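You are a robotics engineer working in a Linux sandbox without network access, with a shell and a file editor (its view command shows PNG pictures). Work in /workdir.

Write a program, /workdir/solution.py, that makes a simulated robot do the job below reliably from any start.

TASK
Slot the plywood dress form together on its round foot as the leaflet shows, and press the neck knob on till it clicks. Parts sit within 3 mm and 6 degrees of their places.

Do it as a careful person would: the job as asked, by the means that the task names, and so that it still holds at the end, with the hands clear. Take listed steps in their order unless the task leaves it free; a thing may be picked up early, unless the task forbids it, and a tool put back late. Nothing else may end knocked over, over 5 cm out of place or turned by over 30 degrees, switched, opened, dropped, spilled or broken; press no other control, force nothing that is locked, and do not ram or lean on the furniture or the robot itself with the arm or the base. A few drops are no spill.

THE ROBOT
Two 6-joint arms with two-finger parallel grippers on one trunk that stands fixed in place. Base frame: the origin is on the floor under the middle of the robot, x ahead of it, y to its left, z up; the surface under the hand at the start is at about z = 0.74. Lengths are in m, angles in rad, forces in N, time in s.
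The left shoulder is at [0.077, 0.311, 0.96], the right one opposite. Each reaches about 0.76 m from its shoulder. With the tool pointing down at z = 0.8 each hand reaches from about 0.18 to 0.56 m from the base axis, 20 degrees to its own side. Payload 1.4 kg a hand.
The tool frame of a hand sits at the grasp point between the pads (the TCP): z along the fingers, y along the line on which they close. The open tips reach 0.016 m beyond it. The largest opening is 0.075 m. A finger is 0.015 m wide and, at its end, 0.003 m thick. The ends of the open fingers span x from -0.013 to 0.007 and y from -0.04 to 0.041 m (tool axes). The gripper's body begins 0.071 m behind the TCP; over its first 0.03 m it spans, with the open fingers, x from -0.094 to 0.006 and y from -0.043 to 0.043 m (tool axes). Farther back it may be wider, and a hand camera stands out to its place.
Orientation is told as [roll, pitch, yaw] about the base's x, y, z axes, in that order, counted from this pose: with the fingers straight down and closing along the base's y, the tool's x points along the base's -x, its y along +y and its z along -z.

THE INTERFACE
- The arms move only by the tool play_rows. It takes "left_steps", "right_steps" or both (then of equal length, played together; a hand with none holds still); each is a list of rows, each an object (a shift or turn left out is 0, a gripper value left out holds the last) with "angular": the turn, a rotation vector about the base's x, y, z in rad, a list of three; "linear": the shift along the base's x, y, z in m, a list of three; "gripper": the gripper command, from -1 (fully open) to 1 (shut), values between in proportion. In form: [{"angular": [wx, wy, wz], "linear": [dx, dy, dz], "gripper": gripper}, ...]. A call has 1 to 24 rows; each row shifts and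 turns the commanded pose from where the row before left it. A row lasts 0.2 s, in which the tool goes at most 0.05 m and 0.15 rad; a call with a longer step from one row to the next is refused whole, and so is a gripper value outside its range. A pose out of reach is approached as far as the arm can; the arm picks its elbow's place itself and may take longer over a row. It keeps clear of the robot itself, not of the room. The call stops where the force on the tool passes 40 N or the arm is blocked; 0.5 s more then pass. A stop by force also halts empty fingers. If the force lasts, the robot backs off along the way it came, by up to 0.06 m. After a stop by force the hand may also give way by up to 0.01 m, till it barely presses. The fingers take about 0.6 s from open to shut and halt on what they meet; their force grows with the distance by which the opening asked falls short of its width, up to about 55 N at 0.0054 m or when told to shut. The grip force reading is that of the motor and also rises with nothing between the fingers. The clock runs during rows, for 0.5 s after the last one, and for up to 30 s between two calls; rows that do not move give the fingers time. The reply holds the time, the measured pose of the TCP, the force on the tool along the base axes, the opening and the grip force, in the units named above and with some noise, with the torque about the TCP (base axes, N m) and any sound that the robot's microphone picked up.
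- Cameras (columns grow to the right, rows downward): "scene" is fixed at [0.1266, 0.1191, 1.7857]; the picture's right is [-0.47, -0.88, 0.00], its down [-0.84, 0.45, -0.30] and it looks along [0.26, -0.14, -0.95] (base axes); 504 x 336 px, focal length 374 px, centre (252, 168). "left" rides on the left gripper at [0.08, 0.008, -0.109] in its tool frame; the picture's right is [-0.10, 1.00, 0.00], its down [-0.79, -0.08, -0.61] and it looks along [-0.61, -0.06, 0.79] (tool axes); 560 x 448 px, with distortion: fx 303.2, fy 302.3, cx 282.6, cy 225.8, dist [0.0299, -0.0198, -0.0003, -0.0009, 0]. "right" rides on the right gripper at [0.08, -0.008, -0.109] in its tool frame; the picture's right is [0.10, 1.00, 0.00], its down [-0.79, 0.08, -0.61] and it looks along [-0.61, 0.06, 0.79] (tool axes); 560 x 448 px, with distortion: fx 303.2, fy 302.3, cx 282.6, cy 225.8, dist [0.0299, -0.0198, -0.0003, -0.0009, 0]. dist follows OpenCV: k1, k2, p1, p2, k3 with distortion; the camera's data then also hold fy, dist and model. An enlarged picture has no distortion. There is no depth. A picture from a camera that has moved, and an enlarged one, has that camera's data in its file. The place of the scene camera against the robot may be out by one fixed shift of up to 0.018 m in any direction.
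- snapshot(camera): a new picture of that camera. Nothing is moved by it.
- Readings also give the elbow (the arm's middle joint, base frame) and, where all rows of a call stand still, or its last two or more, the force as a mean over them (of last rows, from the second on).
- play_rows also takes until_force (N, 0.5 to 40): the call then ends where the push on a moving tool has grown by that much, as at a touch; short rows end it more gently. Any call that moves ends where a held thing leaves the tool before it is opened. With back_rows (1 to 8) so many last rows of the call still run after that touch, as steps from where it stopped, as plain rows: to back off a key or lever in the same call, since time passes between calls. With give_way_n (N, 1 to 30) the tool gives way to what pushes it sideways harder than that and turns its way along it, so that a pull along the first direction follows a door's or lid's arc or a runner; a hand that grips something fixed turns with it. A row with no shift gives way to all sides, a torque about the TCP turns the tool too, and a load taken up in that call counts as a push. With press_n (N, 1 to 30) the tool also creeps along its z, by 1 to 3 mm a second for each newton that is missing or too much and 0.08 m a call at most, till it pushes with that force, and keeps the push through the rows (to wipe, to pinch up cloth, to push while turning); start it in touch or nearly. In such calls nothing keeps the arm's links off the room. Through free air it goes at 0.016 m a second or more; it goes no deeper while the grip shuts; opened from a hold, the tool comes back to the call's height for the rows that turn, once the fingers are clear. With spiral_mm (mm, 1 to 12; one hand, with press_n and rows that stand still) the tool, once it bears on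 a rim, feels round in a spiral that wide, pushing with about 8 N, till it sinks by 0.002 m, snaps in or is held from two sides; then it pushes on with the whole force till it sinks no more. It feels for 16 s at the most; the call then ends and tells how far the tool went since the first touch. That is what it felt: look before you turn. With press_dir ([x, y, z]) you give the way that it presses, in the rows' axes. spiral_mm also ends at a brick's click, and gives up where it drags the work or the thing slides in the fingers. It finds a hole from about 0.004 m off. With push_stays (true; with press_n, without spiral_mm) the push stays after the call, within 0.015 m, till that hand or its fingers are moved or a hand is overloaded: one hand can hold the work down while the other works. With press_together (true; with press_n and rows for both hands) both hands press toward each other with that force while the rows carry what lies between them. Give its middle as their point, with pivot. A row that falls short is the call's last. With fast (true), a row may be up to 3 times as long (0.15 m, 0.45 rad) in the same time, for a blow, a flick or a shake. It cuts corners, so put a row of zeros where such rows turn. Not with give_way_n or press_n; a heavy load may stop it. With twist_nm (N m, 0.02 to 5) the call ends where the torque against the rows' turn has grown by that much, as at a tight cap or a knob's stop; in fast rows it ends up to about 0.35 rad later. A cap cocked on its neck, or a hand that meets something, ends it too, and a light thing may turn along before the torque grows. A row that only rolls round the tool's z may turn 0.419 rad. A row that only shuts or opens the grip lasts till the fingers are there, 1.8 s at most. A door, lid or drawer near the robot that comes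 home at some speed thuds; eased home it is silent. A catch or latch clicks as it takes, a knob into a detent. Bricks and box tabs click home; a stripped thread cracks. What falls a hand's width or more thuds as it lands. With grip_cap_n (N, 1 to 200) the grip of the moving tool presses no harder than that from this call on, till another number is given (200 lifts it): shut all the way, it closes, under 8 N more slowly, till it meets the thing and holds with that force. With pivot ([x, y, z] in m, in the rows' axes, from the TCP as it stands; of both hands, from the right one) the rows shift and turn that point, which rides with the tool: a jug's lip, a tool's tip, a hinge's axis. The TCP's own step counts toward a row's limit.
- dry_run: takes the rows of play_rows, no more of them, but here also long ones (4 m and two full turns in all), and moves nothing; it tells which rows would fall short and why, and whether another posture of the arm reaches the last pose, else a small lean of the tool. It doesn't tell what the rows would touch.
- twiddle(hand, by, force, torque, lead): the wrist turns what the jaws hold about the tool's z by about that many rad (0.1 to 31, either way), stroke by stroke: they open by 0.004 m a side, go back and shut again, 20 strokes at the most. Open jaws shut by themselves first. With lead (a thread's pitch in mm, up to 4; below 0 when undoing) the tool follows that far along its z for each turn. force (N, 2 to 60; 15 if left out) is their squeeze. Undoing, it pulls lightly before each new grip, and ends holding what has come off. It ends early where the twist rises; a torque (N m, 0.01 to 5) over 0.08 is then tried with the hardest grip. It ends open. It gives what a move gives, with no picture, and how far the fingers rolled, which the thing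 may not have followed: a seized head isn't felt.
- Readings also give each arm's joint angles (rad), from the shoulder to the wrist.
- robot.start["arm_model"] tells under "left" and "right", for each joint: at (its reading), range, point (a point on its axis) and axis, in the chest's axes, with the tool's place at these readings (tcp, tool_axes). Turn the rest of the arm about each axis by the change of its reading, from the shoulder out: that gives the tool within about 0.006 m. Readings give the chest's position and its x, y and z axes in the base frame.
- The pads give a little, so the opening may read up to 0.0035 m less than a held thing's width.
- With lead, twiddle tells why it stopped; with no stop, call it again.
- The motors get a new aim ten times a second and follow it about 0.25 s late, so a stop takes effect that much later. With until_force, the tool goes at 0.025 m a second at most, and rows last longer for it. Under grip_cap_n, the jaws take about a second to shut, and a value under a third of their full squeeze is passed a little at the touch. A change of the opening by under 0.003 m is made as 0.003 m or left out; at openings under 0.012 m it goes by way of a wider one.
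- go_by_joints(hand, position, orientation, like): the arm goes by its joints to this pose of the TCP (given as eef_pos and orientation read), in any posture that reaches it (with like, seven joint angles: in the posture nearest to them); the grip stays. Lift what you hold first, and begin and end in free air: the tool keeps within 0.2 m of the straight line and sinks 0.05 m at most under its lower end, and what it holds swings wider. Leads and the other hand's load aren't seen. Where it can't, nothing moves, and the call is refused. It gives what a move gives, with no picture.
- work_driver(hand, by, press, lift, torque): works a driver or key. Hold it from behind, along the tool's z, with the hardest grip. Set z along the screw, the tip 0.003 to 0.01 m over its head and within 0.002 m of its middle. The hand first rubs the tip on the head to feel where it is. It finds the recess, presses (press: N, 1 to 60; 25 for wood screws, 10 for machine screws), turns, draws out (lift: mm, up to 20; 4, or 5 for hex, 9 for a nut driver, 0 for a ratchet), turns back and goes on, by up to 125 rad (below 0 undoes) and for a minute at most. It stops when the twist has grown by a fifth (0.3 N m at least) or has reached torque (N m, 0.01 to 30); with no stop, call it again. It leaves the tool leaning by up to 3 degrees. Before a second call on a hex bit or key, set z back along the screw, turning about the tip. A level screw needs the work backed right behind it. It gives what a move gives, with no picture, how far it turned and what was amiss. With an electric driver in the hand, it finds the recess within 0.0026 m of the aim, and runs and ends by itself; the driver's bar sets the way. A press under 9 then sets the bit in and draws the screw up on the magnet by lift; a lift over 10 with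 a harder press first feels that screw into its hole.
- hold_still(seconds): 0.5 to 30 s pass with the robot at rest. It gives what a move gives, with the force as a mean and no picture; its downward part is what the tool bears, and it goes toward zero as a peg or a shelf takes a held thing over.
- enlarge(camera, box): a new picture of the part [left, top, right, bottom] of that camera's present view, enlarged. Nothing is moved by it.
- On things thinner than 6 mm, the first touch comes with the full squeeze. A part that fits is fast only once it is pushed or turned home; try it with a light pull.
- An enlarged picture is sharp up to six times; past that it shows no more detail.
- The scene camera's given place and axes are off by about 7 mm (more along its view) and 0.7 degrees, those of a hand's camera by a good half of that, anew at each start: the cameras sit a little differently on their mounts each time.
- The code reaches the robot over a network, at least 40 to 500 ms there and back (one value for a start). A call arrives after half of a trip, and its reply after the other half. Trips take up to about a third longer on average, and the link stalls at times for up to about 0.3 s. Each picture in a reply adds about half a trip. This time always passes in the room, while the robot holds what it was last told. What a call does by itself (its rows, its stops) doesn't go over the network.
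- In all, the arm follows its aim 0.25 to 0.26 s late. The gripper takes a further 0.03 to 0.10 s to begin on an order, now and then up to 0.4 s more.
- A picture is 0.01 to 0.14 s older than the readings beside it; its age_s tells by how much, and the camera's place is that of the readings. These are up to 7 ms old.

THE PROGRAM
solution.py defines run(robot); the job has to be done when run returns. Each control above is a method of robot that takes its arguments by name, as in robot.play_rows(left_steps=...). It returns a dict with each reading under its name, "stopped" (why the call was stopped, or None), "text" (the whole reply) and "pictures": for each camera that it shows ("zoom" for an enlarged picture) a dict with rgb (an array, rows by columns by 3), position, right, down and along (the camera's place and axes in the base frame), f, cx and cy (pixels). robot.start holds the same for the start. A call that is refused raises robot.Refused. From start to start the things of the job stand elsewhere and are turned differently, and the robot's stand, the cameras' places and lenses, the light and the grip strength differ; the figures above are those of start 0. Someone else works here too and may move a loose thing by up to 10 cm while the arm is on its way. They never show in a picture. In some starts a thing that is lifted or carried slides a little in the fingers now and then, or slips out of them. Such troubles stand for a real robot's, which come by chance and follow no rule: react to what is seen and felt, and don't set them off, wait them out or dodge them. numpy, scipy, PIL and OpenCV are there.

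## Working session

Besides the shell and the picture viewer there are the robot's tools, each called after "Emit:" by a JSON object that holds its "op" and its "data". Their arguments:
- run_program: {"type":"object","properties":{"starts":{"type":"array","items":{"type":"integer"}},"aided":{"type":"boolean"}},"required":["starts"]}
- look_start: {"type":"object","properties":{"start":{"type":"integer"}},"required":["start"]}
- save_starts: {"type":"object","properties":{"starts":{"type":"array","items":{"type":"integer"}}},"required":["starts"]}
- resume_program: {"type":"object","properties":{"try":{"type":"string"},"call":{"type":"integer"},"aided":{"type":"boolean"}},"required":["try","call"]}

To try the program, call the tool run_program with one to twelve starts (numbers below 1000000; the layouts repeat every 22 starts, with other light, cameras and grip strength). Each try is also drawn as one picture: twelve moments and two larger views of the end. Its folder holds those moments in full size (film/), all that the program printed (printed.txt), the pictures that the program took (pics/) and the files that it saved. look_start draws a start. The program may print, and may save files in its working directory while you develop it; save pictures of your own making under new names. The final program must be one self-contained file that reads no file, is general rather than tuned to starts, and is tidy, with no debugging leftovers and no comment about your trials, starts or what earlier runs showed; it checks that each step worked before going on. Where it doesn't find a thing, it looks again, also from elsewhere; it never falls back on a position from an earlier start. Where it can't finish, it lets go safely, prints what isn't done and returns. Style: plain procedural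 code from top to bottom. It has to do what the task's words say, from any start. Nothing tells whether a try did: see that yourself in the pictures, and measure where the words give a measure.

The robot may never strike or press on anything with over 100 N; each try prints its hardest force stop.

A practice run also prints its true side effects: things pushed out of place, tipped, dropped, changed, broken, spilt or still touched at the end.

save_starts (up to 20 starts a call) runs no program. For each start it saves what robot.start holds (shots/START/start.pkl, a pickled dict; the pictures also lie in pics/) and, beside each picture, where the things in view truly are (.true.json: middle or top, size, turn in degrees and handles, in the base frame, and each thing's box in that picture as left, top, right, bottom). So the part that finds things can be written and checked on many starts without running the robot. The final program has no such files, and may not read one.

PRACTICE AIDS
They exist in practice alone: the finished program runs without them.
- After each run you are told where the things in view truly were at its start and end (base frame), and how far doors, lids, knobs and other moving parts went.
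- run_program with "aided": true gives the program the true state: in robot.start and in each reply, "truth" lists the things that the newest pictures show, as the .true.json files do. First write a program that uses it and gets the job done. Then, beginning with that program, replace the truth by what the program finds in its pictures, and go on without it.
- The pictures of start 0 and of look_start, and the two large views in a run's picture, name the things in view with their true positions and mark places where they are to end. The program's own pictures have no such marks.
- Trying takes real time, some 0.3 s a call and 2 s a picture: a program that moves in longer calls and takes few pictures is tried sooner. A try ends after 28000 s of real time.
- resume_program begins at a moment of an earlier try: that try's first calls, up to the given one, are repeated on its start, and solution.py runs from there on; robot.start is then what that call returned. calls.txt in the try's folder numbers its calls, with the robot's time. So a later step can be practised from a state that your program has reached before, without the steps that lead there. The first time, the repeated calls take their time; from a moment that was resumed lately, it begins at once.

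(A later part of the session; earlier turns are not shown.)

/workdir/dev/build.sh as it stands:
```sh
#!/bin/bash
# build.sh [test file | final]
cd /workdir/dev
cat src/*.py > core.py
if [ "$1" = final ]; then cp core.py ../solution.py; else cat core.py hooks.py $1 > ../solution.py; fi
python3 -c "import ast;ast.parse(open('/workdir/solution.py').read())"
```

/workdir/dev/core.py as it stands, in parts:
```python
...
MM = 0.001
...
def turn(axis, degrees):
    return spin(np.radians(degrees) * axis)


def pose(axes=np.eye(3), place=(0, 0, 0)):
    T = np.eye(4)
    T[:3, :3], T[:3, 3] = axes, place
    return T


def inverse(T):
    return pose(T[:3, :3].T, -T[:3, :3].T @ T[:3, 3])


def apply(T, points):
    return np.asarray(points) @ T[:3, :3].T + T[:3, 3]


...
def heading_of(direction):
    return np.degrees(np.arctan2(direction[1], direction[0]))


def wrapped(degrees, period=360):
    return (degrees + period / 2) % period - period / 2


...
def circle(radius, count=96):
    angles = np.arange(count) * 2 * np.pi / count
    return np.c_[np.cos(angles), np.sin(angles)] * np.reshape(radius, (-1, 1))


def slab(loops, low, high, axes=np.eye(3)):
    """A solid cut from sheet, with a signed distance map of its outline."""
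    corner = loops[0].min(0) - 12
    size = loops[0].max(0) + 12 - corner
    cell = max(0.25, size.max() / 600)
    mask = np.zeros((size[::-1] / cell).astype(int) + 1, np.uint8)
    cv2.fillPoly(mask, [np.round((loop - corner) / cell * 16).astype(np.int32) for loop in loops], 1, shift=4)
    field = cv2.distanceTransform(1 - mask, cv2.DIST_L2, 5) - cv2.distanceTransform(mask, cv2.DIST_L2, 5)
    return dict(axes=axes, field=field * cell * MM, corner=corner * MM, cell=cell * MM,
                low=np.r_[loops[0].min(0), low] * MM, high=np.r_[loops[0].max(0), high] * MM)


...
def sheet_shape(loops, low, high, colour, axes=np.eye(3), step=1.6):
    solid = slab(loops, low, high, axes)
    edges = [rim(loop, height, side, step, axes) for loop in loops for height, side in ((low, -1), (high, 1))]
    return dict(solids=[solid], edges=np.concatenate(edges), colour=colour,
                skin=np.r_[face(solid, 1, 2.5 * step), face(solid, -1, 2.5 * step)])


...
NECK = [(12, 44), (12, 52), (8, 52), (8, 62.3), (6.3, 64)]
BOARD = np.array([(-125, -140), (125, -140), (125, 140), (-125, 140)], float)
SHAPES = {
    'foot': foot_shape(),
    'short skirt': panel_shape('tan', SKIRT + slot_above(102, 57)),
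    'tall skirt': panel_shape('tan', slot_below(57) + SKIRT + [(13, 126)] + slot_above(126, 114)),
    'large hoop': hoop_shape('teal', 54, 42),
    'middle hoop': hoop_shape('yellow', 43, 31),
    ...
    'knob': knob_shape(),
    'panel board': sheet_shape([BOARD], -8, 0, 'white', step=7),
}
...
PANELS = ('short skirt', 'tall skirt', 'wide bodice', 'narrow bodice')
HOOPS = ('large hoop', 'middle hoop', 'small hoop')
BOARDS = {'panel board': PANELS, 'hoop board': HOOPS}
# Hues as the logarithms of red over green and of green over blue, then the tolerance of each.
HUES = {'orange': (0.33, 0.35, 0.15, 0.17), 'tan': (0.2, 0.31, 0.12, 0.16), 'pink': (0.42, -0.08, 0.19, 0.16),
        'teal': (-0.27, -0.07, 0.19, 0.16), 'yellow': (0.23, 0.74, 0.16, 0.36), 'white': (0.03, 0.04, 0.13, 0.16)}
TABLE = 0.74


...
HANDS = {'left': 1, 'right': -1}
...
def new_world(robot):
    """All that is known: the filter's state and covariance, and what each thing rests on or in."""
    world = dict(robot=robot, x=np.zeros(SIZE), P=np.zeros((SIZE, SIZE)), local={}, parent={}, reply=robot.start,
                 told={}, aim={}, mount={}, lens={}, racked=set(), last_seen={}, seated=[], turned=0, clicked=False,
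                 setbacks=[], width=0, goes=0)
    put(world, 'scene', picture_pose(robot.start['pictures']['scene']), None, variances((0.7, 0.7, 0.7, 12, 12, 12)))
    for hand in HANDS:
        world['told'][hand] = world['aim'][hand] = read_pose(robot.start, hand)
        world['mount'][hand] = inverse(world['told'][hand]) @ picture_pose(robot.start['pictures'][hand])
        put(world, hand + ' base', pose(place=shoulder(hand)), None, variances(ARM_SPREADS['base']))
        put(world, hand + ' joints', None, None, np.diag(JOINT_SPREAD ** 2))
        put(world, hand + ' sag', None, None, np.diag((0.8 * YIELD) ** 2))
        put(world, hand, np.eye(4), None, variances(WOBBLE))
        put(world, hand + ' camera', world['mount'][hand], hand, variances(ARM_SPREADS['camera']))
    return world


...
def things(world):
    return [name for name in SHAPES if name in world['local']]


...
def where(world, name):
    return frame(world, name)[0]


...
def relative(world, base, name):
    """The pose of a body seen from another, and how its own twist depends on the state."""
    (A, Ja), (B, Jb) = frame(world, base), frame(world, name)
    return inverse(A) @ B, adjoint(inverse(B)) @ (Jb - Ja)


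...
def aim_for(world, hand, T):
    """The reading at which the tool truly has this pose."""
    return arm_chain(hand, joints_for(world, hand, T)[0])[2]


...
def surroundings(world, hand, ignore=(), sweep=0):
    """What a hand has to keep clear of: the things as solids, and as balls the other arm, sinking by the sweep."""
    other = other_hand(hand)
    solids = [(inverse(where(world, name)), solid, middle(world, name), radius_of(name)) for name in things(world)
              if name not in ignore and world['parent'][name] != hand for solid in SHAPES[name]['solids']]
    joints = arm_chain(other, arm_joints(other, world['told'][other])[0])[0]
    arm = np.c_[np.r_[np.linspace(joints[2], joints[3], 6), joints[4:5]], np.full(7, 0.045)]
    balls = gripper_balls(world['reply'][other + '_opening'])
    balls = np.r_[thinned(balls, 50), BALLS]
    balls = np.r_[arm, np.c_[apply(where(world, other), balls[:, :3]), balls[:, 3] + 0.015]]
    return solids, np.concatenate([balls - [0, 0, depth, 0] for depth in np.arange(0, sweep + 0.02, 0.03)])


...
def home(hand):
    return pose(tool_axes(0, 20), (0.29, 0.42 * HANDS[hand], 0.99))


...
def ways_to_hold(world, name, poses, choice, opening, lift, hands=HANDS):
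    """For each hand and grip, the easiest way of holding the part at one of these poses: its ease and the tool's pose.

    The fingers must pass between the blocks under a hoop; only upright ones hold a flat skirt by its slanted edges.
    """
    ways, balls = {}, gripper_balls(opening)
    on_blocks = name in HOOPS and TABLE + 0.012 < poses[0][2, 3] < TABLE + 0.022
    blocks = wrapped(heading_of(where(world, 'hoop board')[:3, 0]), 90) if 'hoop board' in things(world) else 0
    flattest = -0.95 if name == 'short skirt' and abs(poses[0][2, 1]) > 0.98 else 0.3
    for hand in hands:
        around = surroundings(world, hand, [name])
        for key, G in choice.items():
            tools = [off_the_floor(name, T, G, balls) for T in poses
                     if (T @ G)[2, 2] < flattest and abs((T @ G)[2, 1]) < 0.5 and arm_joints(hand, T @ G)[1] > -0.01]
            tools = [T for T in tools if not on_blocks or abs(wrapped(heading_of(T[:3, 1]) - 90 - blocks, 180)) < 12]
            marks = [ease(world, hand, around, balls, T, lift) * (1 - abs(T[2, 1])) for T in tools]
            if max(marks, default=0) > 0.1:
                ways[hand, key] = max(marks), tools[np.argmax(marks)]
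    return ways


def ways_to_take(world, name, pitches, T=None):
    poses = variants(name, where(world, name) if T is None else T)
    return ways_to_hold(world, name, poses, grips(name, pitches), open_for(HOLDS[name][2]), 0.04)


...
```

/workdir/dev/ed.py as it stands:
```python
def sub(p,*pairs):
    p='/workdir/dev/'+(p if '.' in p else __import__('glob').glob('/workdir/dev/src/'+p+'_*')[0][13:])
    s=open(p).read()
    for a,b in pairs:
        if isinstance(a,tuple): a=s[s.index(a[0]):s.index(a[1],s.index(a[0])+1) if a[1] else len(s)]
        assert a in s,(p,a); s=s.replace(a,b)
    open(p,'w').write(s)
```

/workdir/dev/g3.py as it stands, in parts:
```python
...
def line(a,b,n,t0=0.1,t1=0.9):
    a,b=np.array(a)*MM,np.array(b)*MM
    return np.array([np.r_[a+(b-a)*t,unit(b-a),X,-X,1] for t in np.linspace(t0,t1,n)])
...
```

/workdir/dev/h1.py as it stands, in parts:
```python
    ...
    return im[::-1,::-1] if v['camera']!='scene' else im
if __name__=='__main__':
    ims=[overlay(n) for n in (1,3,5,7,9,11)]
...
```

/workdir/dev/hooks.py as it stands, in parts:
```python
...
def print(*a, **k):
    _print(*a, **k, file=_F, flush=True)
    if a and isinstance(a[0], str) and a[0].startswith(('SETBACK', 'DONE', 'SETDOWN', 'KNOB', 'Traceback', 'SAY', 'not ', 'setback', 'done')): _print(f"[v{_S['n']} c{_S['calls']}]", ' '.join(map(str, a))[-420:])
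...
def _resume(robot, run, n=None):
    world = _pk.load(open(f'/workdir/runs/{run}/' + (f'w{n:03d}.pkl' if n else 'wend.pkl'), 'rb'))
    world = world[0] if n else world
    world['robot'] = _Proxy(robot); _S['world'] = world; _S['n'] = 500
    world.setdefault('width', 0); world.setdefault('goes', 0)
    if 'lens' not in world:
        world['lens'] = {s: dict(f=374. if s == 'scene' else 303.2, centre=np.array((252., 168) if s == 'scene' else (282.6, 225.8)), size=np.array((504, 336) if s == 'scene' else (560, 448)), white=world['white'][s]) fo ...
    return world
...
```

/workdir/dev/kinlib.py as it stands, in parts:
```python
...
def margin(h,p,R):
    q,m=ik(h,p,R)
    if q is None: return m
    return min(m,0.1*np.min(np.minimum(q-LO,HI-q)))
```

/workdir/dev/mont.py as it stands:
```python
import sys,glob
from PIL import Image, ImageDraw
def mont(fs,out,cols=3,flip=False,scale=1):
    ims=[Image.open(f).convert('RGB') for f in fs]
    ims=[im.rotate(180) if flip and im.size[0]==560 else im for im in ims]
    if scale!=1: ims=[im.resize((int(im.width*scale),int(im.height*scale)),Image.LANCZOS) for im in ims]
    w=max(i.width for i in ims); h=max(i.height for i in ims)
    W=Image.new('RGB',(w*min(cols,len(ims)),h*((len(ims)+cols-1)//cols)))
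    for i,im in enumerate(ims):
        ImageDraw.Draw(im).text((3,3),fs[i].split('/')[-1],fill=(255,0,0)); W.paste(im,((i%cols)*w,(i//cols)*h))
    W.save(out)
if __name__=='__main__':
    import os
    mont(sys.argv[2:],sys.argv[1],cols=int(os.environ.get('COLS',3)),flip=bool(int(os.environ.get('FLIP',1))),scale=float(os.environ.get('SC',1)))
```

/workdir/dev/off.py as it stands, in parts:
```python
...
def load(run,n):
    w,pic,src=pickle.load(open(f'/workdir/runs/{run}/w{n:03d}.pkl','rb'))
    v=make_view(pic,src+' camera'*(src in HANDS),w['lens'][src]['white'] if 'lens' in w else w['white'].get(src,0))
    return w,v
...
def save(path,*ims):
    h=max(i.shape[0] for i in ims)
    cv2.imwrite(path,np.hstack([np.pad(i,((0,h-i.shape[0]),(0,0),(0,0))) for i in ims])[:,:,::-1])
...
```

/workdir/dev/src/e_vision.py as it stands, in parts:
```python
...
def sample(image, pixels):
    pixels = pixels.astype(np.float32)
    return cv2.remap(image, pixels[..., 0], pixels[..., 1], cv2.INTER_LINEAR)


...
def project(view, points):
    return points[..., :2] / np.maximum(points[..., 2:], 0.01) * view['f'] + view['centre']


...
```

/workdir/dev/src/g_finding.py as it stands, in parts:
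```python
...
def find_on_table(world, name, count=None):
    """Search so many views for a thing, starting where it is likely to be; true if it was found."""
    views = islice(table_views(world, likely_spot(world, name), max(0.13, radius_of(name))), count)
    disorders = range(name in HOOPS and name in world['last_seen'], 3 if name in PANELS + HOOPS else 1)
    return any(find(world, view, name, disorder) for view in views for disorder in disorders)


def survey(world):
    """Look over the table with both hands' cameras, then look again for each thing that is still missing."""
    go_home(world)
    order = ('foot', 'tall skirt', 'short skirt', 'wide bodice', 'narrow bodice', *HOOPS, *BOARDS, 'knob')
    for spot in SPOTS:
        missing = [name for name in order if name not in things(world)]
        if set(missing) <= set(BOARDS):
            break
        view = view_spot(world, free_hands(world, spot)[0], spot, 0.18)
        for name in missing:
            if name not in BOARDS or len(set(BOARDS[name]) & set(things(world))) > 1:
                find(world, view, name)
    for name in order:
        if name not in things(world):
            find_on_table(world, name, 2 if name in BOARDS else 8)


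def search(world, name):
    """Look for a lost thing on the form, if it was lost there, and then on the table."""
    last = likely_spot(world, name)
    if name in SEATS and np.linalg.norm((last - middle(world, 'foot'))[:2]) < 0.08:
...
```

View /tmp/m.png

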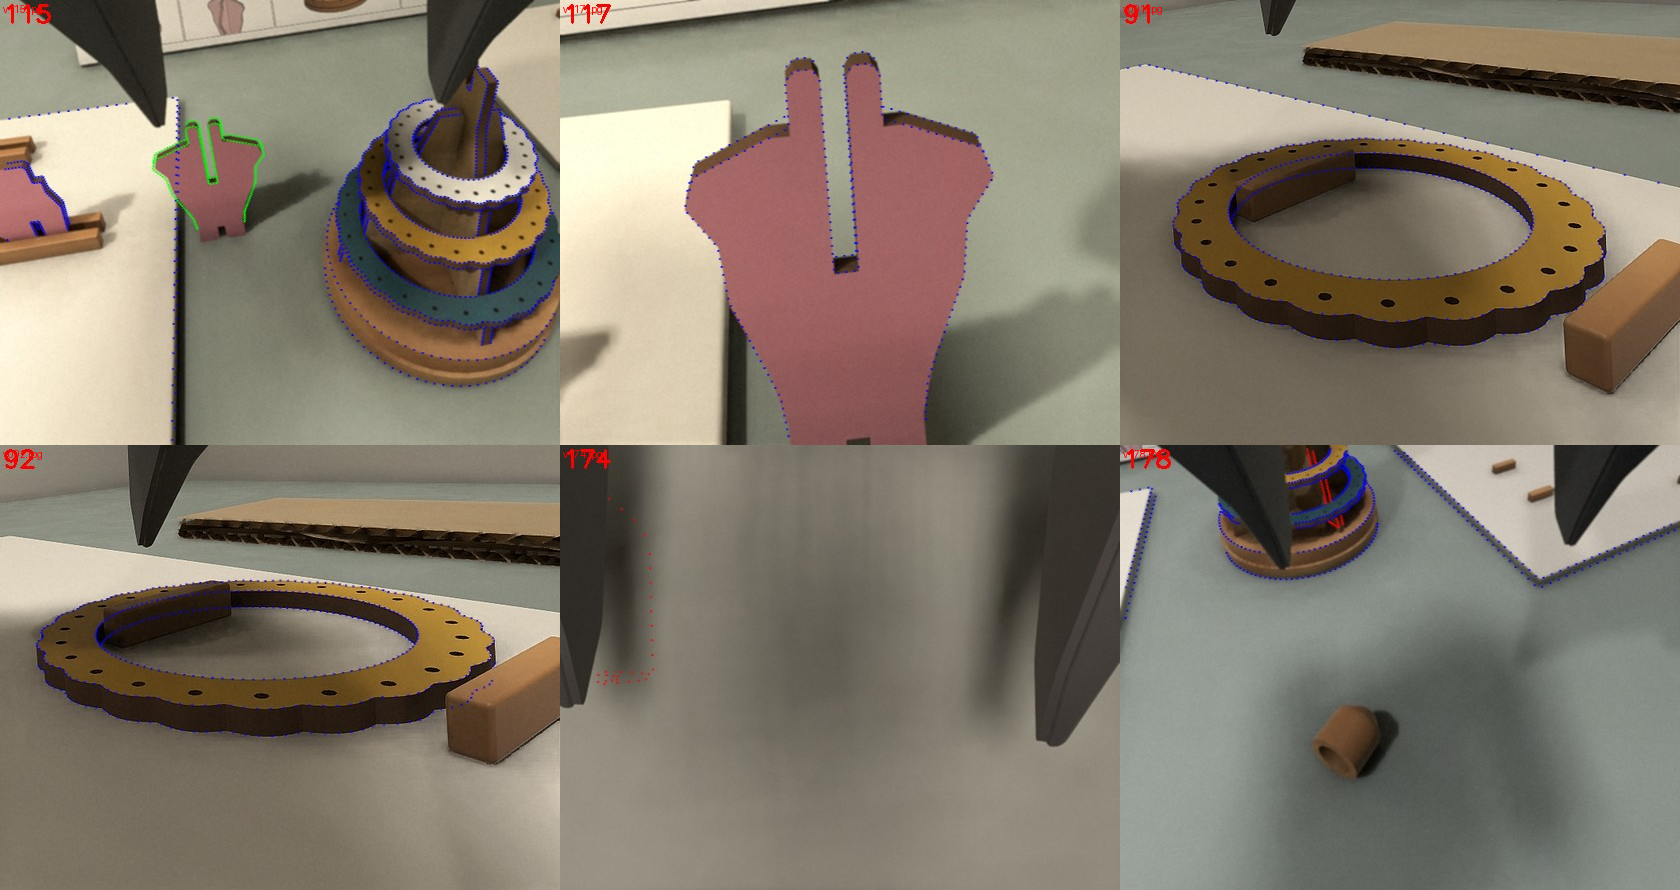

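```bash
cd /workdir/dev; cat t10.py; cat ../runs/030_start*/printed.txt | cut -c1-150 | head -70
```

```text
# fault injection: drops and shifted beliefs
import re as _re
_move, _bring, _lower, _lift_clear, _fetch, _fit, _press = move, bring, lower, lift_clear, fetch, fit, press_knob
def _drop(world, hand):
    name = held_by(world, hand); _S['faults'].pop(0)
    print('SAY DROP', name, middle(world, name) * 1000)
    play(world, hand, [{'gripper': float(np.clip(1 - 2 * (world['reply'][hand + '_opening'] + 0.012) / WIDEST, -1, 1))}, {}, {}])
    play(world, hand, [{'gripper': 1}])
def _due(name, phase):
    return _S['faults'] and _S['faults'][0][:2] == (name, phase)
def move(world, hand, rows, leeway=15):
    if _due(held_by(world, hand), _S.get('phase')) and len(rows) > 3:
        k = max(1, int(len(rows) * _S['faults'][0][2]))
        play(world, hand, rows[:k]); _drop(world, hand); rows = [{}]
    return _move(world, hand, rows, leeway)
def _phased(f, phase):
    def g(*a):
        _S['phase'] = phase
        try: return f(*a)
        finally: _S['phase'] = None
    return g
bring, lift_clear, lower = _phased(bring, 'carry'), _phased(lift_clear, 'lift'), _phased(lower, 'lower')
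def _shift(world, name, phase):
    if _due(name, phase):
        _, _, thing, dx, dy, a = _S['faults'].pop(0); T = where(world, thing)
        world['local'][thing] = shifted(swivel(T[:3, 3], a) @ T, np.array([dx, dy, 0])); print('SAY SHIFT', thing, dx, dy, a)
def fetch(world, name):
    _shift(world, name, 'fetch'); return _fetch(world, name)
def fit(world, hand, name):
    _shift(world, name, 'fit'); return _fit(world, hand, name)
def press_knob(world):
    _shift(world, 'knob', 'press'); return _press(world)
def _test(robot):
    _S['faults'] = list(_PLAN[int(_re.search(r'start(\d+)', _os.getcwd()).group(1))]); print('SAY', _S['faults'])
    _run(robot)
_PLAN = {
 0: [('short skirt', 'fit', 'foot', 0.04, -0.06, 20), ('tall skirt', 'fetch', 'tall skirt', -0.05, -0.05, 25), ('large hoop', 'fetch', 'large hoop', -0.03, -0.07, 0), ('wide bodice', 'fit', 'foot', -0.04, 0.05, 15)],
 3: [('large hoop', 'fit', 'foot', 0.03, -0.07, -15), ('small hoop', 'lower', 0.3), ('narrow bodice', 'fetch', 'foot', 0.05, 0.0, 10), ('knob', 'carry', 0.5)],
 11: [('wide bodice', 'carry', 0.4)],
 7: [('tall skirt', 'carry', 0.6)],
}
[v0 c0] SAY [('short skirt', 'fit', 'foot', 0.04, -0.06, 20), ('tall skirt', 'fetch', 'tall skirt', -0.05, -0.05, 25), ('large hoop', 'fetch', 'large 
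[v8 c27] KNOB 0.89 [ 0.54 -0.33  0.76] 1
[v12 c40] SAY SHIFT foot 0.04 -0.06 20
[v14 c47] setback: the short skirt cannot be seen over the form
[v31 c123] SAY SHIFT tall skirt -0.05 -0.05 25
[v36 c150] setback: the tall skirt is not where it was
[v70 c233] SAY SHIFT large hoop -0.03 -0.07 0
[v71 c243] setback: the large hoop is not where it was
[v134 c423] SAY SHIFT foot -0.04 0.05 15
[v136 c431] setback: the wide bodice cannot be seen over the form
[v192 c596] done: the knob has clicked
views 192 calls 599 real 794 sim 1205.1
[v0 c0] SAY [('wide bodice', 'carry', 0.4)]
[v8 c27] KNOB 0.8 [ 0.6  -0.33  0.76] 1
[v133 c341] SAY DROP wide bodice [541.06 282.79 966.39]
[v133 c344] setback: the wide bodice slipped out of the fingers
[v141 c384] SETDOWN wide bodice 0.72 [0.37 0.1  0.75] -120 6
[v193 c549] done: the knob has clicked
views 193 calls 552 real 689 sim 987.4
[v0 c0] SAY [('large hoop', 'fit', 'foot', 0.03, -0.07, -15), ('small hoop', 'lower', 0.3), ('narrow bodice', 'fetch', 'foot', 0.05, 0.0, 10), ('knob'
[v6 c23] KNOB 0.24 [ 0.44 -0.01  0.76] 23
[v12 c39] SETDOWN knob 0.78 [0.35 0.02 0.76] -40 24
[v14 c50] KNOB 0.7 [0.35 0.02 0.75] 86
[v85 c228] SAY SHIFT foot 0.03 -0.07 -15
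[v87 c236] setback: the large hoop cannot be seen over the form
[v110 c299] SETDOWN middle hoop 0.71 [ 0.33 -0.23  0.75] 20 42
[v133 c379] SAY DROP small hoop [467.02  88.91 893.89]
[v133 c382] setback: the small hoop slipped out of the fingers
[v156 c461] SAY SHIFT foot 0.05 0.0 10
[v178 c530] SAY DROP knob [389.24 -20.89 903.96]
[v178 c533] setback: the knob slipped out of the fingers
[v199 c619] not confirmed by the last look: short skirt
[v199 c619] done: the knob has clicked
views 199 calls 622 real 922 sim 1069.8
[v0 c0] SAY [('tall skirt', 'carry', 0.6)]
[v9 c32] KNOB 0.0 [ 0.36 -0.19  0.75] 179
[v14 c45] SETDOWN knob 0.83 [0.35 0.1  0.76] -120 36
[v16 c57] KNOB 0.68 [0.35 0.1  0.75] 89
[v34 c114] SAY DROP tall skirt [555.89 183.16 950.23]
[v34 c117] setback: the tall skirt slipped out of the fingers
[v42 c158] SETDOWN tall skirt 0.91 [0.34 0.04 0.76] -80 21
[v180 c527] done: the knob has clicked
views 180 calls 530 real 615 sim 886.4
```

```bash
cd /workdir; ls shots | head -30; python3 - <<'E'
import json,glob
f=sorted(glob.glob('/workdir/shots/0/pics/*scene*.true.json'))[0]
d=json.load(open(f))
for t in (d if isinstance(d,list) else d.get('things',d)): print(str(t)[:330])
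E
FLIP=0 COLS=3 SC=1 python3 dev/mont.py /tmp/m.png runs/034_start70013/v001.jpg runs/034_start70013/v002.jpg runs/034_start70013/v003.jpg runs/034_start70013/v004.jpg runs/034_start70013/v005.jpg runs/034_start70013/v006.jpg
```

```text
0
1
10
11
12
13
14
15
16
17
18
19
2
3
4
5
6
7
8
9
{'name': 'weighted round foot', 'centre': [0.468, 0.033, 0.751], 'size': [0.12, 0.12, 0.022], 'yaw': 66.0, 'tilt': 0, 'foot_top_z': [0.74, 0.762], 'box': [207, 138, 248, 178]}
{'name': 'short skirt panel', 'centre': [0.46, 0.295, 0.799], 'size': [0.106, 0.004, 0.102], 'yaw': -95.0, 'tilt': 0, 'foot_top_z': [0.748, 0.85], 'box': [127, 190, 163, 208]}
{'name': 'tall skirt panel', 'centre': [0.615, 0.282, 0.811], 'size': [0.106, 0.004, 0.126], 'yaw': -95.0, 'tilt': 0, 'foot_top_z': [0.748, 0.874], 'box': [110, 136, 146, 160]}
{'name': 'wide bodice panel', 'centre': [0.544, 0.338, 0.792], 'size': [0.054, 0.004, 0.088], 'yaw': -95.0, 'tilt': 0, 'foot_top_z': [0.748, 0.836], 'box': [104, 172, 125, 185]}
{'name': 'narrow bodice panel', 'centre': [0.536, 0.237, 0.78], 'size': [0.039, 0.004, 0.064], 'yaw': -95.0, 'tilt': 0, 'foot_top_z': [0.748, 0.812], 'box': [146, 161, 159, 171]}
{'name': 'large hoop', 'centre': [0.615, -0.211, 0.758], 'size': [0.108, 0.108, 0.004], 'yaw': -91.0, 'tilt': 0, 'foot_top_z': [0.756, 0.76], 'box': [258, 67, 293, 98]}
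{'name': 'middle hoop', 'centre': [0.474, -0.261, 0.758], 'size': [0.086, 0.086, 0.004], 'yaw': -91.0, 'tilt': 0, 'foot_top_z': [0.756, 0.76], 'box': [299, 99, 327, 125]}
{'name': 'small hoop', 'centre': [0.505, -0.134, 0.758], 'size': [0.064, 0.064, 0.004], 'yaw': -91.0, 'tilt': 0, 'foot_top_z': [0.756, 0.76], 'box': [261, 112, 282, 132]}
{'name': 'neck knob', 'centre': [0.547, -0.323, 0.761], 'size': [0.026, 0.026, 0.027], 'yaw': -170.0, 'tilt': 0, 'foot_top_z': [0.748, 0.775], 'box': [313, 79, 322, 90]}
{'name': 'cardboard base', 'centre': [0.566, -0.428, 0.745], 'size': [0.106, 0.238, 0.01], 'yaw': 91.0, 'tilt': 0, 'foot_top_z': [0.74, 0.75], 'box': [313, 35, 372, 105]}
{'name': 'dress panel board', 'centre': [0.52, 0.29, 0.75], 'size': [0.25, 0.28, 0.02], 'yaw': -95.0, 'tilt': 0, 'foot_top_z': [0.74, 0.76], 'box': [86, 127, 198, 245]}
{'name': 'dress hoop board', 'centre': [0.545, -0.2, 0.748], 'size': [0.25, 0.28, 0.016], 'yaw': -91.0, 'tilt': 0, 'foot_top_z': [0.74, 0.756], 'box': [227, 53, 341, 160]}
```

View /tmp/m.png

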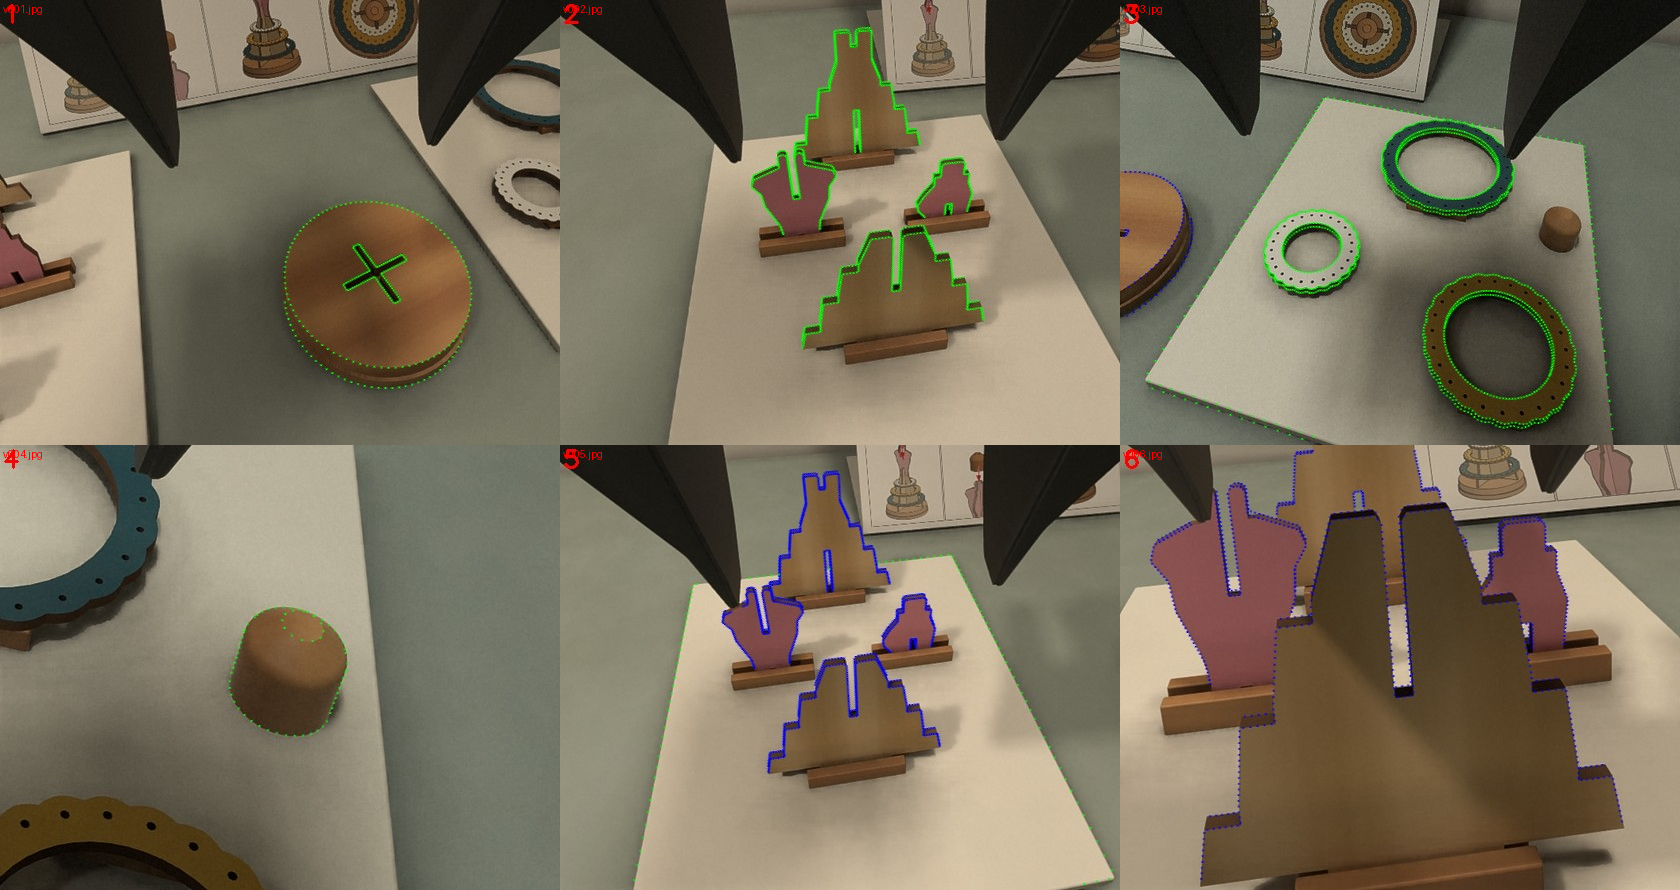

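```bash
cd /workdir/dev; cat > rect.py <<'E'
from off import *
def rect(run,n,board,z):
    w,v=load(run,n); w2=pickle.load(open(f'/workdir/runs/{run}/w{n+1:03d}.pkl','rb'))[0]
    w0=pickle.load(open(f'/workdir/runs/{run}/w012.pkl','rb'))[0]
    B=where(w2,board); 
    if B[0,0]<0: B=B@pose(turn(Z,180))
    g=np.mgrid[130:-130:-1/3,145:-145:-1/3].transpose(1,2,0)
    P=np.dstack([g*MM,np.full(g.shape[:2],z*MM)])
    im=sample(v['rgb'],project(v,apply(inverse(where(w2,v['camera']))@B,P))).copy()
    for k in range(-120,121,20):
        cv2.line(im,(int((145-k)*3),0),(int((145-k)*3),779),(0,0,255),1); cv2.line(im,(0,int((130-k)*3)),(869,int((130-k)*3)),(0,0,255),1)
        cv2.putText(im,str(k),(int((145-k)*3),12),0,0.4,(255,0,0));cv2.putText(im,str(k),(0,int((130-k)*3)),0,0.4,(255,0,0))
    for name in BOARDS[board]:
        c=apply(inverse(B),where(w0,name)[:3,3])*1000; print(name,c); cv2.circle(im,(int((145-c[1])*3),int((130-c[0])*3)),4,(255,0,0),-1)
    return im
import re
if __name__=='__main__':
    save('/tmp/m.png',rect(sys.argv[1],int(sys.argv[2]),'hoop board',8),rect(sys.argv[3],int(sys.argv[4]),'panel board',12))
E
cd ../runs; for r in 034_start70014 034_start70004 034_start70011 034_start70008 033_start1026 031_start1019 031_start1014 031_start1015 030_start0 030_start3 030_start11; do awk -v r=$r '/^-- view/{n=$3;s=$4} /saw .* board/ && n>80 && $10>0.45 {print r,n,s,$2,$10}' $r/log.txt; done
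```

```text
034_start70011 90 right hoop 0.74
034_start70008 84 right hoop 0.65
033_start1026 109 right hoop 0.78
031_start1019 94 right hoop 0.73
030_start3 110 scene panel 0.71
030_start3 110 scene hoop 0.71
030_start11 141 scene panel 0.92
030_start11 141 scene hoop 0.98
```

```bash
cd /workdir/dev; python3 rect.py 034_start70008 84 030_start11 141; cp /tmp/m.png /tmp/m2.png;  python3 rect.py 033_start1026 109 034_start70013 5
```

```text
large hoop [ -7.9  -72.34   8.21]
middle hoop [-60.06  67.52   8.04]
small hoop [67.02 37.58  8.13]
short skirt [ 0.43 60.87 34.4 ]
tall skirt [ -1.17 -98.26   0.24]
wide bodice [ 49.07 -23.52   0.17]
narrow bodice [-56.12 -22.87   0.04]
large hoop [-10.66 -76.57   8.12]
middle hoop [-62.72  63.74   8.07]
small hoop [64.37 33.82  8.19]
short skirt [273.84 -53.91  18.26]
tall skirt [ 3.83 93.8   0.18]
wide bodice [-47.32  20.45   0.  ]
narrow bodice [57.78 18.09  0.07]
```

View /tmp/m.png

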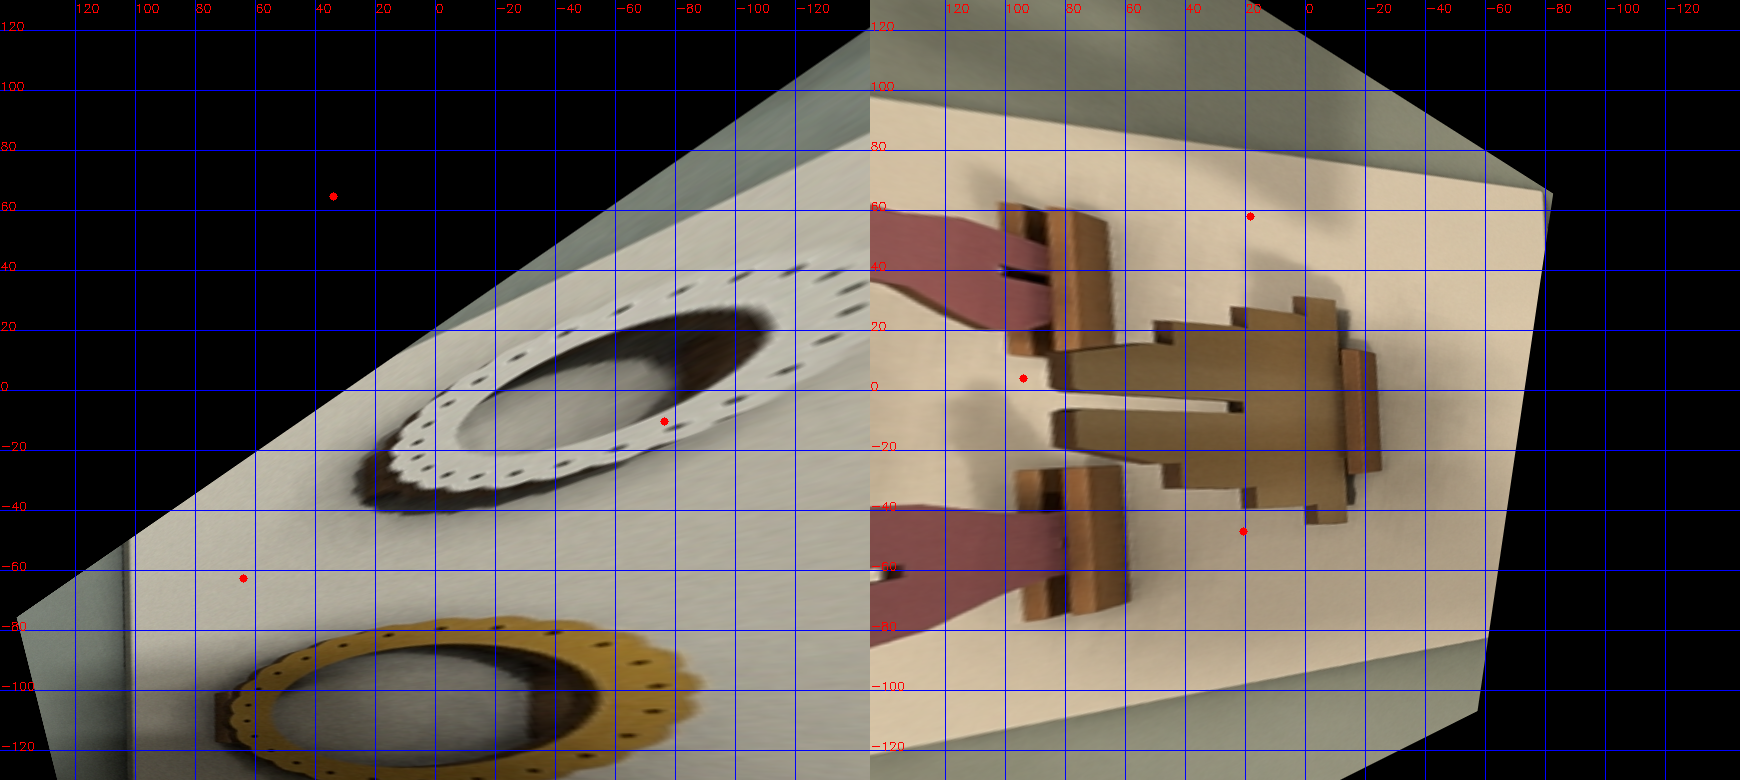

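View /tmp/m2.png

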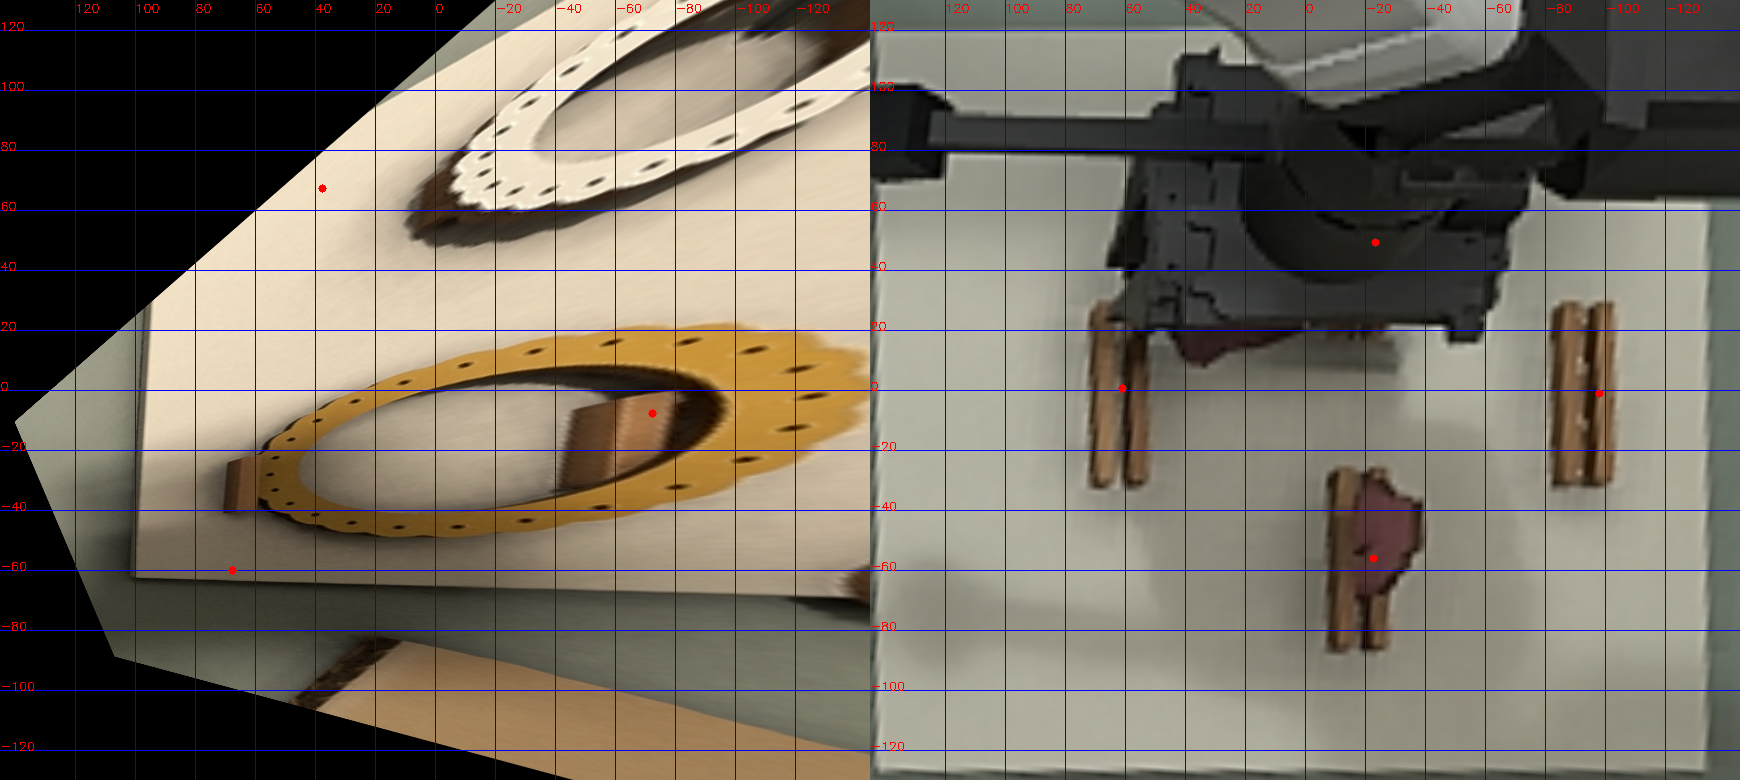

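```bash
cd /workdir/dev; sed -i "s/w2=pickle.load(open(f'\/workdir\/runs\/{run}\/w{n+1:03d}.pkl','rb'))\[0\]/w2=w; [observe(w,v,t) for t in things(w)]/" rect.py; python3 - <<'E'
from rect import *
save('/tmp/m.png',rect('034_start70011',90,'hoop board',8),rect('030_start11',141,'hoop board',8))
E
```

```text
large hoop [ -9.52 -70.67   8.07]
middle hoop [-61.57  69.57   8.08]
small hoop [65.58 39.49  8.19]
large hoop [-10.84 -72.84   8.06]
middle hoop [-62.94  67.39   8.01]
small hoop [64.35 37.32  8.2 ]
```

View /tmp/m.png

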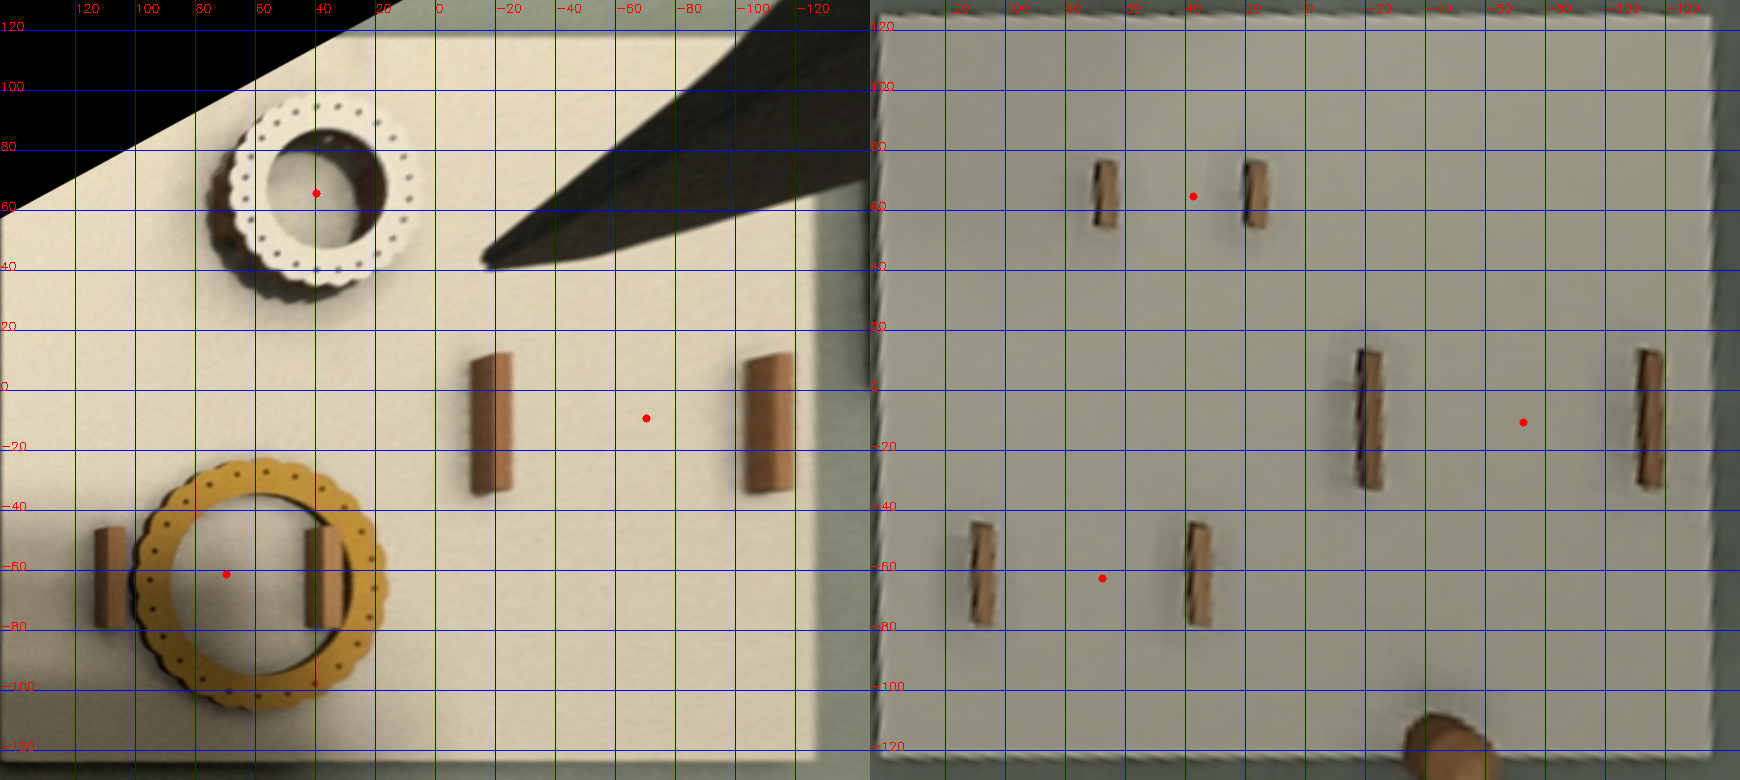

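```bash
cd /workdir/dev; python3 - <<'E'
from off import *
hs=[]
for f in sorted(glob.glob('/workdir/runs/03[134]_*/wend.pkl')):
    w=pickle.load(open(f,'rb'))
    hs.append(tuple(round(wrapped(heading_of(where(w,b)[:3,0])+90,180)) if b in things(w) else None for b in BOARDS))
print(hs)
E
python3 - <<'E'
from ed import sub
sub('b',("""    corner = loops[0].min(0) - 12
    size = loops[0].max(0) + 12 - corner
""","""    outline = np.concatenate(loops)
    corner, size = outline.min(0) - 12, np.ptp(outline, axis=0) + 24
"""),
("low=np.r_[loops[0].min(0), low] * MM, high=np.r_[loops[0].max(0), high] * MM)","low=np.r_[outline.min(0), low] * MM, high=np.r_[outline.max(0), high] * MM)"),
("""BOARD = np.array([(-125, -140), (125, -140), (125, 140), (-125, 140)], float)
""","""SQUARE = np.array([(-1, -1), (1, -1), (1, 1), (-1, 1)]) / 2
"""),
("sheet_shape([BOARD], -8","sheet_shape([SQUARE * (250, 280)], -8"),
("""BOARDS = {'panel board': PANELS, 'hoop board': HOOPS}
""","""BOARDS = {'panel board': PANELS, 'hoop board': HOOPS}
# The outline of the rail that a panel stands in, and those of the two blocks under a hoop with a margin.
STANDS = {name: [SQUARE * (60, 17)] for name in PANELS}
STANDS.update({name: [SQUARE * (radius, 15) + (0, side * (radius - 7)) for side in (1, -1)]
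               for name, radius in zip(HOOPS, (54, 43, 32))})
"""))
sub('d',("""                 setbacks=[], width=0, goes=0)""","""                 setbacks=[], width=0, goes=0, stands={})"""))
sub('f',("""              if name not in ignore and world['parent'][name] != hand for solid in SHAPES[name]['solids']]
""","""              if name not in ignore and world['parent'][name] != hand
              for solid in SHAPES[name]['solids'] + world['stands'].get(name, [])]
"""))
sub('g',("""            find_on_table(world, name, 2 if name in BOARDS else 8)
""","""            find_on_table(world, name, 2 if name in BOARDS else 8)
    for board, height in zip(BOARDS, (12, 8)):
        loops = [loop + relative(world, board, name)[0][:2, 3] / MM for name in BOARDS[board]
                 if {board, name} <= set(things(world)) for loop in STANDS[name]]
        world['stands'][board] = [slab(loops, 0, height)] if loops else []
"""),
('''    """Look over the table with both hands' cameras, then look again for each thing that is still missing."""''',
'''    """Look over the table with both hands' cameras, look again for what is missing, and note what the parts rest on."""'''))
sub('h',("""    on_blocks = name in HOOPS and TABLE + 0.012 < poses[0][2, 3] < TABLE + 0.022
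""","""    on_blocks = name in HOOPS and name not in world['last_seen'] and abs(poses[0][2, 3] - TABLE - 0.017) < 0.005
"""))
sub('hooks.py',("world.setdefault('width', 0);","world.setdefault('stands', {}); world.setdefault('width', 0);"))
E
./build.sh; awk 'length>120{print FILENAME": "FNR}' src/*.py
cat > standtest.py <<'E'
from off import *
def stands(w,run):
    w0=pickle.load(open(f'/workdir/runs/{run}/w009.pkl','rb'))[0]; w['stands']={}
    for board,height in zip(BOARDS,(12,8)):
        loops=[loop+relative(w0,board,name)[0][:2,3]/MM for name in BOARDS[board] if {board,name}<=set(things(w0)) for loop in STANDS[name]]
        w['stands'][board]=[slab(loops,0,height)] if loops else []
for run,n,name in (('034_start70011',91,'middle hoop'),('034_start70008',85,'middle hoop'),('034_start70011',85,'middle hoop'),('034_start70006',9,'knob'),('034_start70006',9,'short skirt')):
    w,v=load(run,n)
    for h in HANDS: w['told'][h]=aim_for(w,h,home(h))
    for on in (0,1):
        w['stands']={}
        if on: stands(w,run)
        t=time.time(); ways=ways_to_take(w,name,range(35,65,5)); 
        print(run,n,on,f'{time.time()-t:.1f}s',[(k[0][0],k[1][0],k[1][1]>0,round(m,2),round(heading_of(T[:3,1])-90)) for k,(m,T) in ways.items() if k[1][0] in (45,50)])
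E
python3 standtest.py
```

```text
[(-5, -1), (-3, 0), (10, 0), (-11, 0), (6, 0), (-1, 0), (0, 0), (17, 0), (-1, 1), (2, 0), (-10, 1), (1, 1), (-2, 0), (-1, 0), (-5, 0), (0, -2), (-2, 0), (-2, 0), (-2, -1), (None, 0), (-1, 0), (-1, 0), (1, 0), (17, 0), (-5, -1), (-3, 0), (10, 0), (-11, 0), (6, 0), (-1, 0), (0, 0), (16, -1), (-1, 0), (2, 0), (-10, 1), (-2, 0)]
034_start70011 91 0 1.0s [('l', 50, False, np.float64(0.61), -33), ('l', 50, True, np.float64(0.49), -63), ('r', 45, False, np.float64(0.79), -23), ('r', 45, True, np.float64(0.79), -23), ('r', 50, False, np.float64(0.79), -23), ('r', 50, True, np.float64(0.79), -23)]
034_start70011 91 1 1.1s [('l', 50, False, np.float64(0.21), -23), ('l', 50, True, np.float64(0.49), -63), ('r', 45, False, np.float64(0.79), -3), ('r', 45, True, np.float64(0.79), -23), ('r', 50, False, np.float64(0.79), -3), ('r', 50, True, np.float64(0.79), -23)]
034_start70008 85 0 1.2s [('l', 45, False, np.float64(0.81), -29), ('l', 45, True, np.float64(0.8), -49), ('r', 45, False, np.float64(0.83), 11), ('r', 45, True, np.float64(0.85), 21), ('r', 50, False, np.float64(0.78), 71), ('r', 50, True, np.float64(0.83), 71)]
034_start70008 85 1 1.5s [('l', 45, False, np.float64(0.81), -29), ('l', 45, True, np.float64(0.8), -49), ('r', 45, False, np.float64(0.83), 11), ('r', 45, True, np.float64(0.85), 21), ('r', 50, False, np.float64(0.58), 61), ('r', 50, True, np.float64(0.32), 51)]
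034_start70011 85 0 0.2s [('l', 50, False, np.float64(0.31), -8), ('r', 45, False, np.float64(0.96), 2), ('r', 45, True, np.float64(0.96), 2), ('r', 50, False, np.float64(0.96), 2), ('r', 50, True, np.float64(0.96), 2)]
034_start70011 85 1 0.2s [('l', 50, False, np.float64(0.31), -8), ('r', 45, False, np.float64(0.96), 2), ('r', 45, True, np.float64(0.96), 2), ('r', 50, False, np.float64(0.96), 2), ('r', 50, True, np.float64(0.96), 2)]
034_start70006 9 0 0.6s [('l', 45, False, np.float64(0.7), -52), ('l', 50, False, np.float64(0.71), -42), ('r', 45, False, np.float64(0.72), 58), ('r', 50, False, np.float64(0.71), 88)]
034_start70006 9 1 0.7s [('l', 45, False, np.float64(0.7), -52), ('l', 50, False, np.float64(0.71), -42), ('r', 45, False, np.float64(0.72), 58), ('r', 50, False, np.float64(0.71), 88)]
034_start70006 9 0 0.0s [('l', 45, False, np.float64(0.99), 10), ('l', 50, False, np.float64(0.98), 10)]
034_start70006 9 1 0.0s [('l', 45, False, np.float64(0.99), 10), ('l', 50, False, np.float64(0.98), 10)]
```

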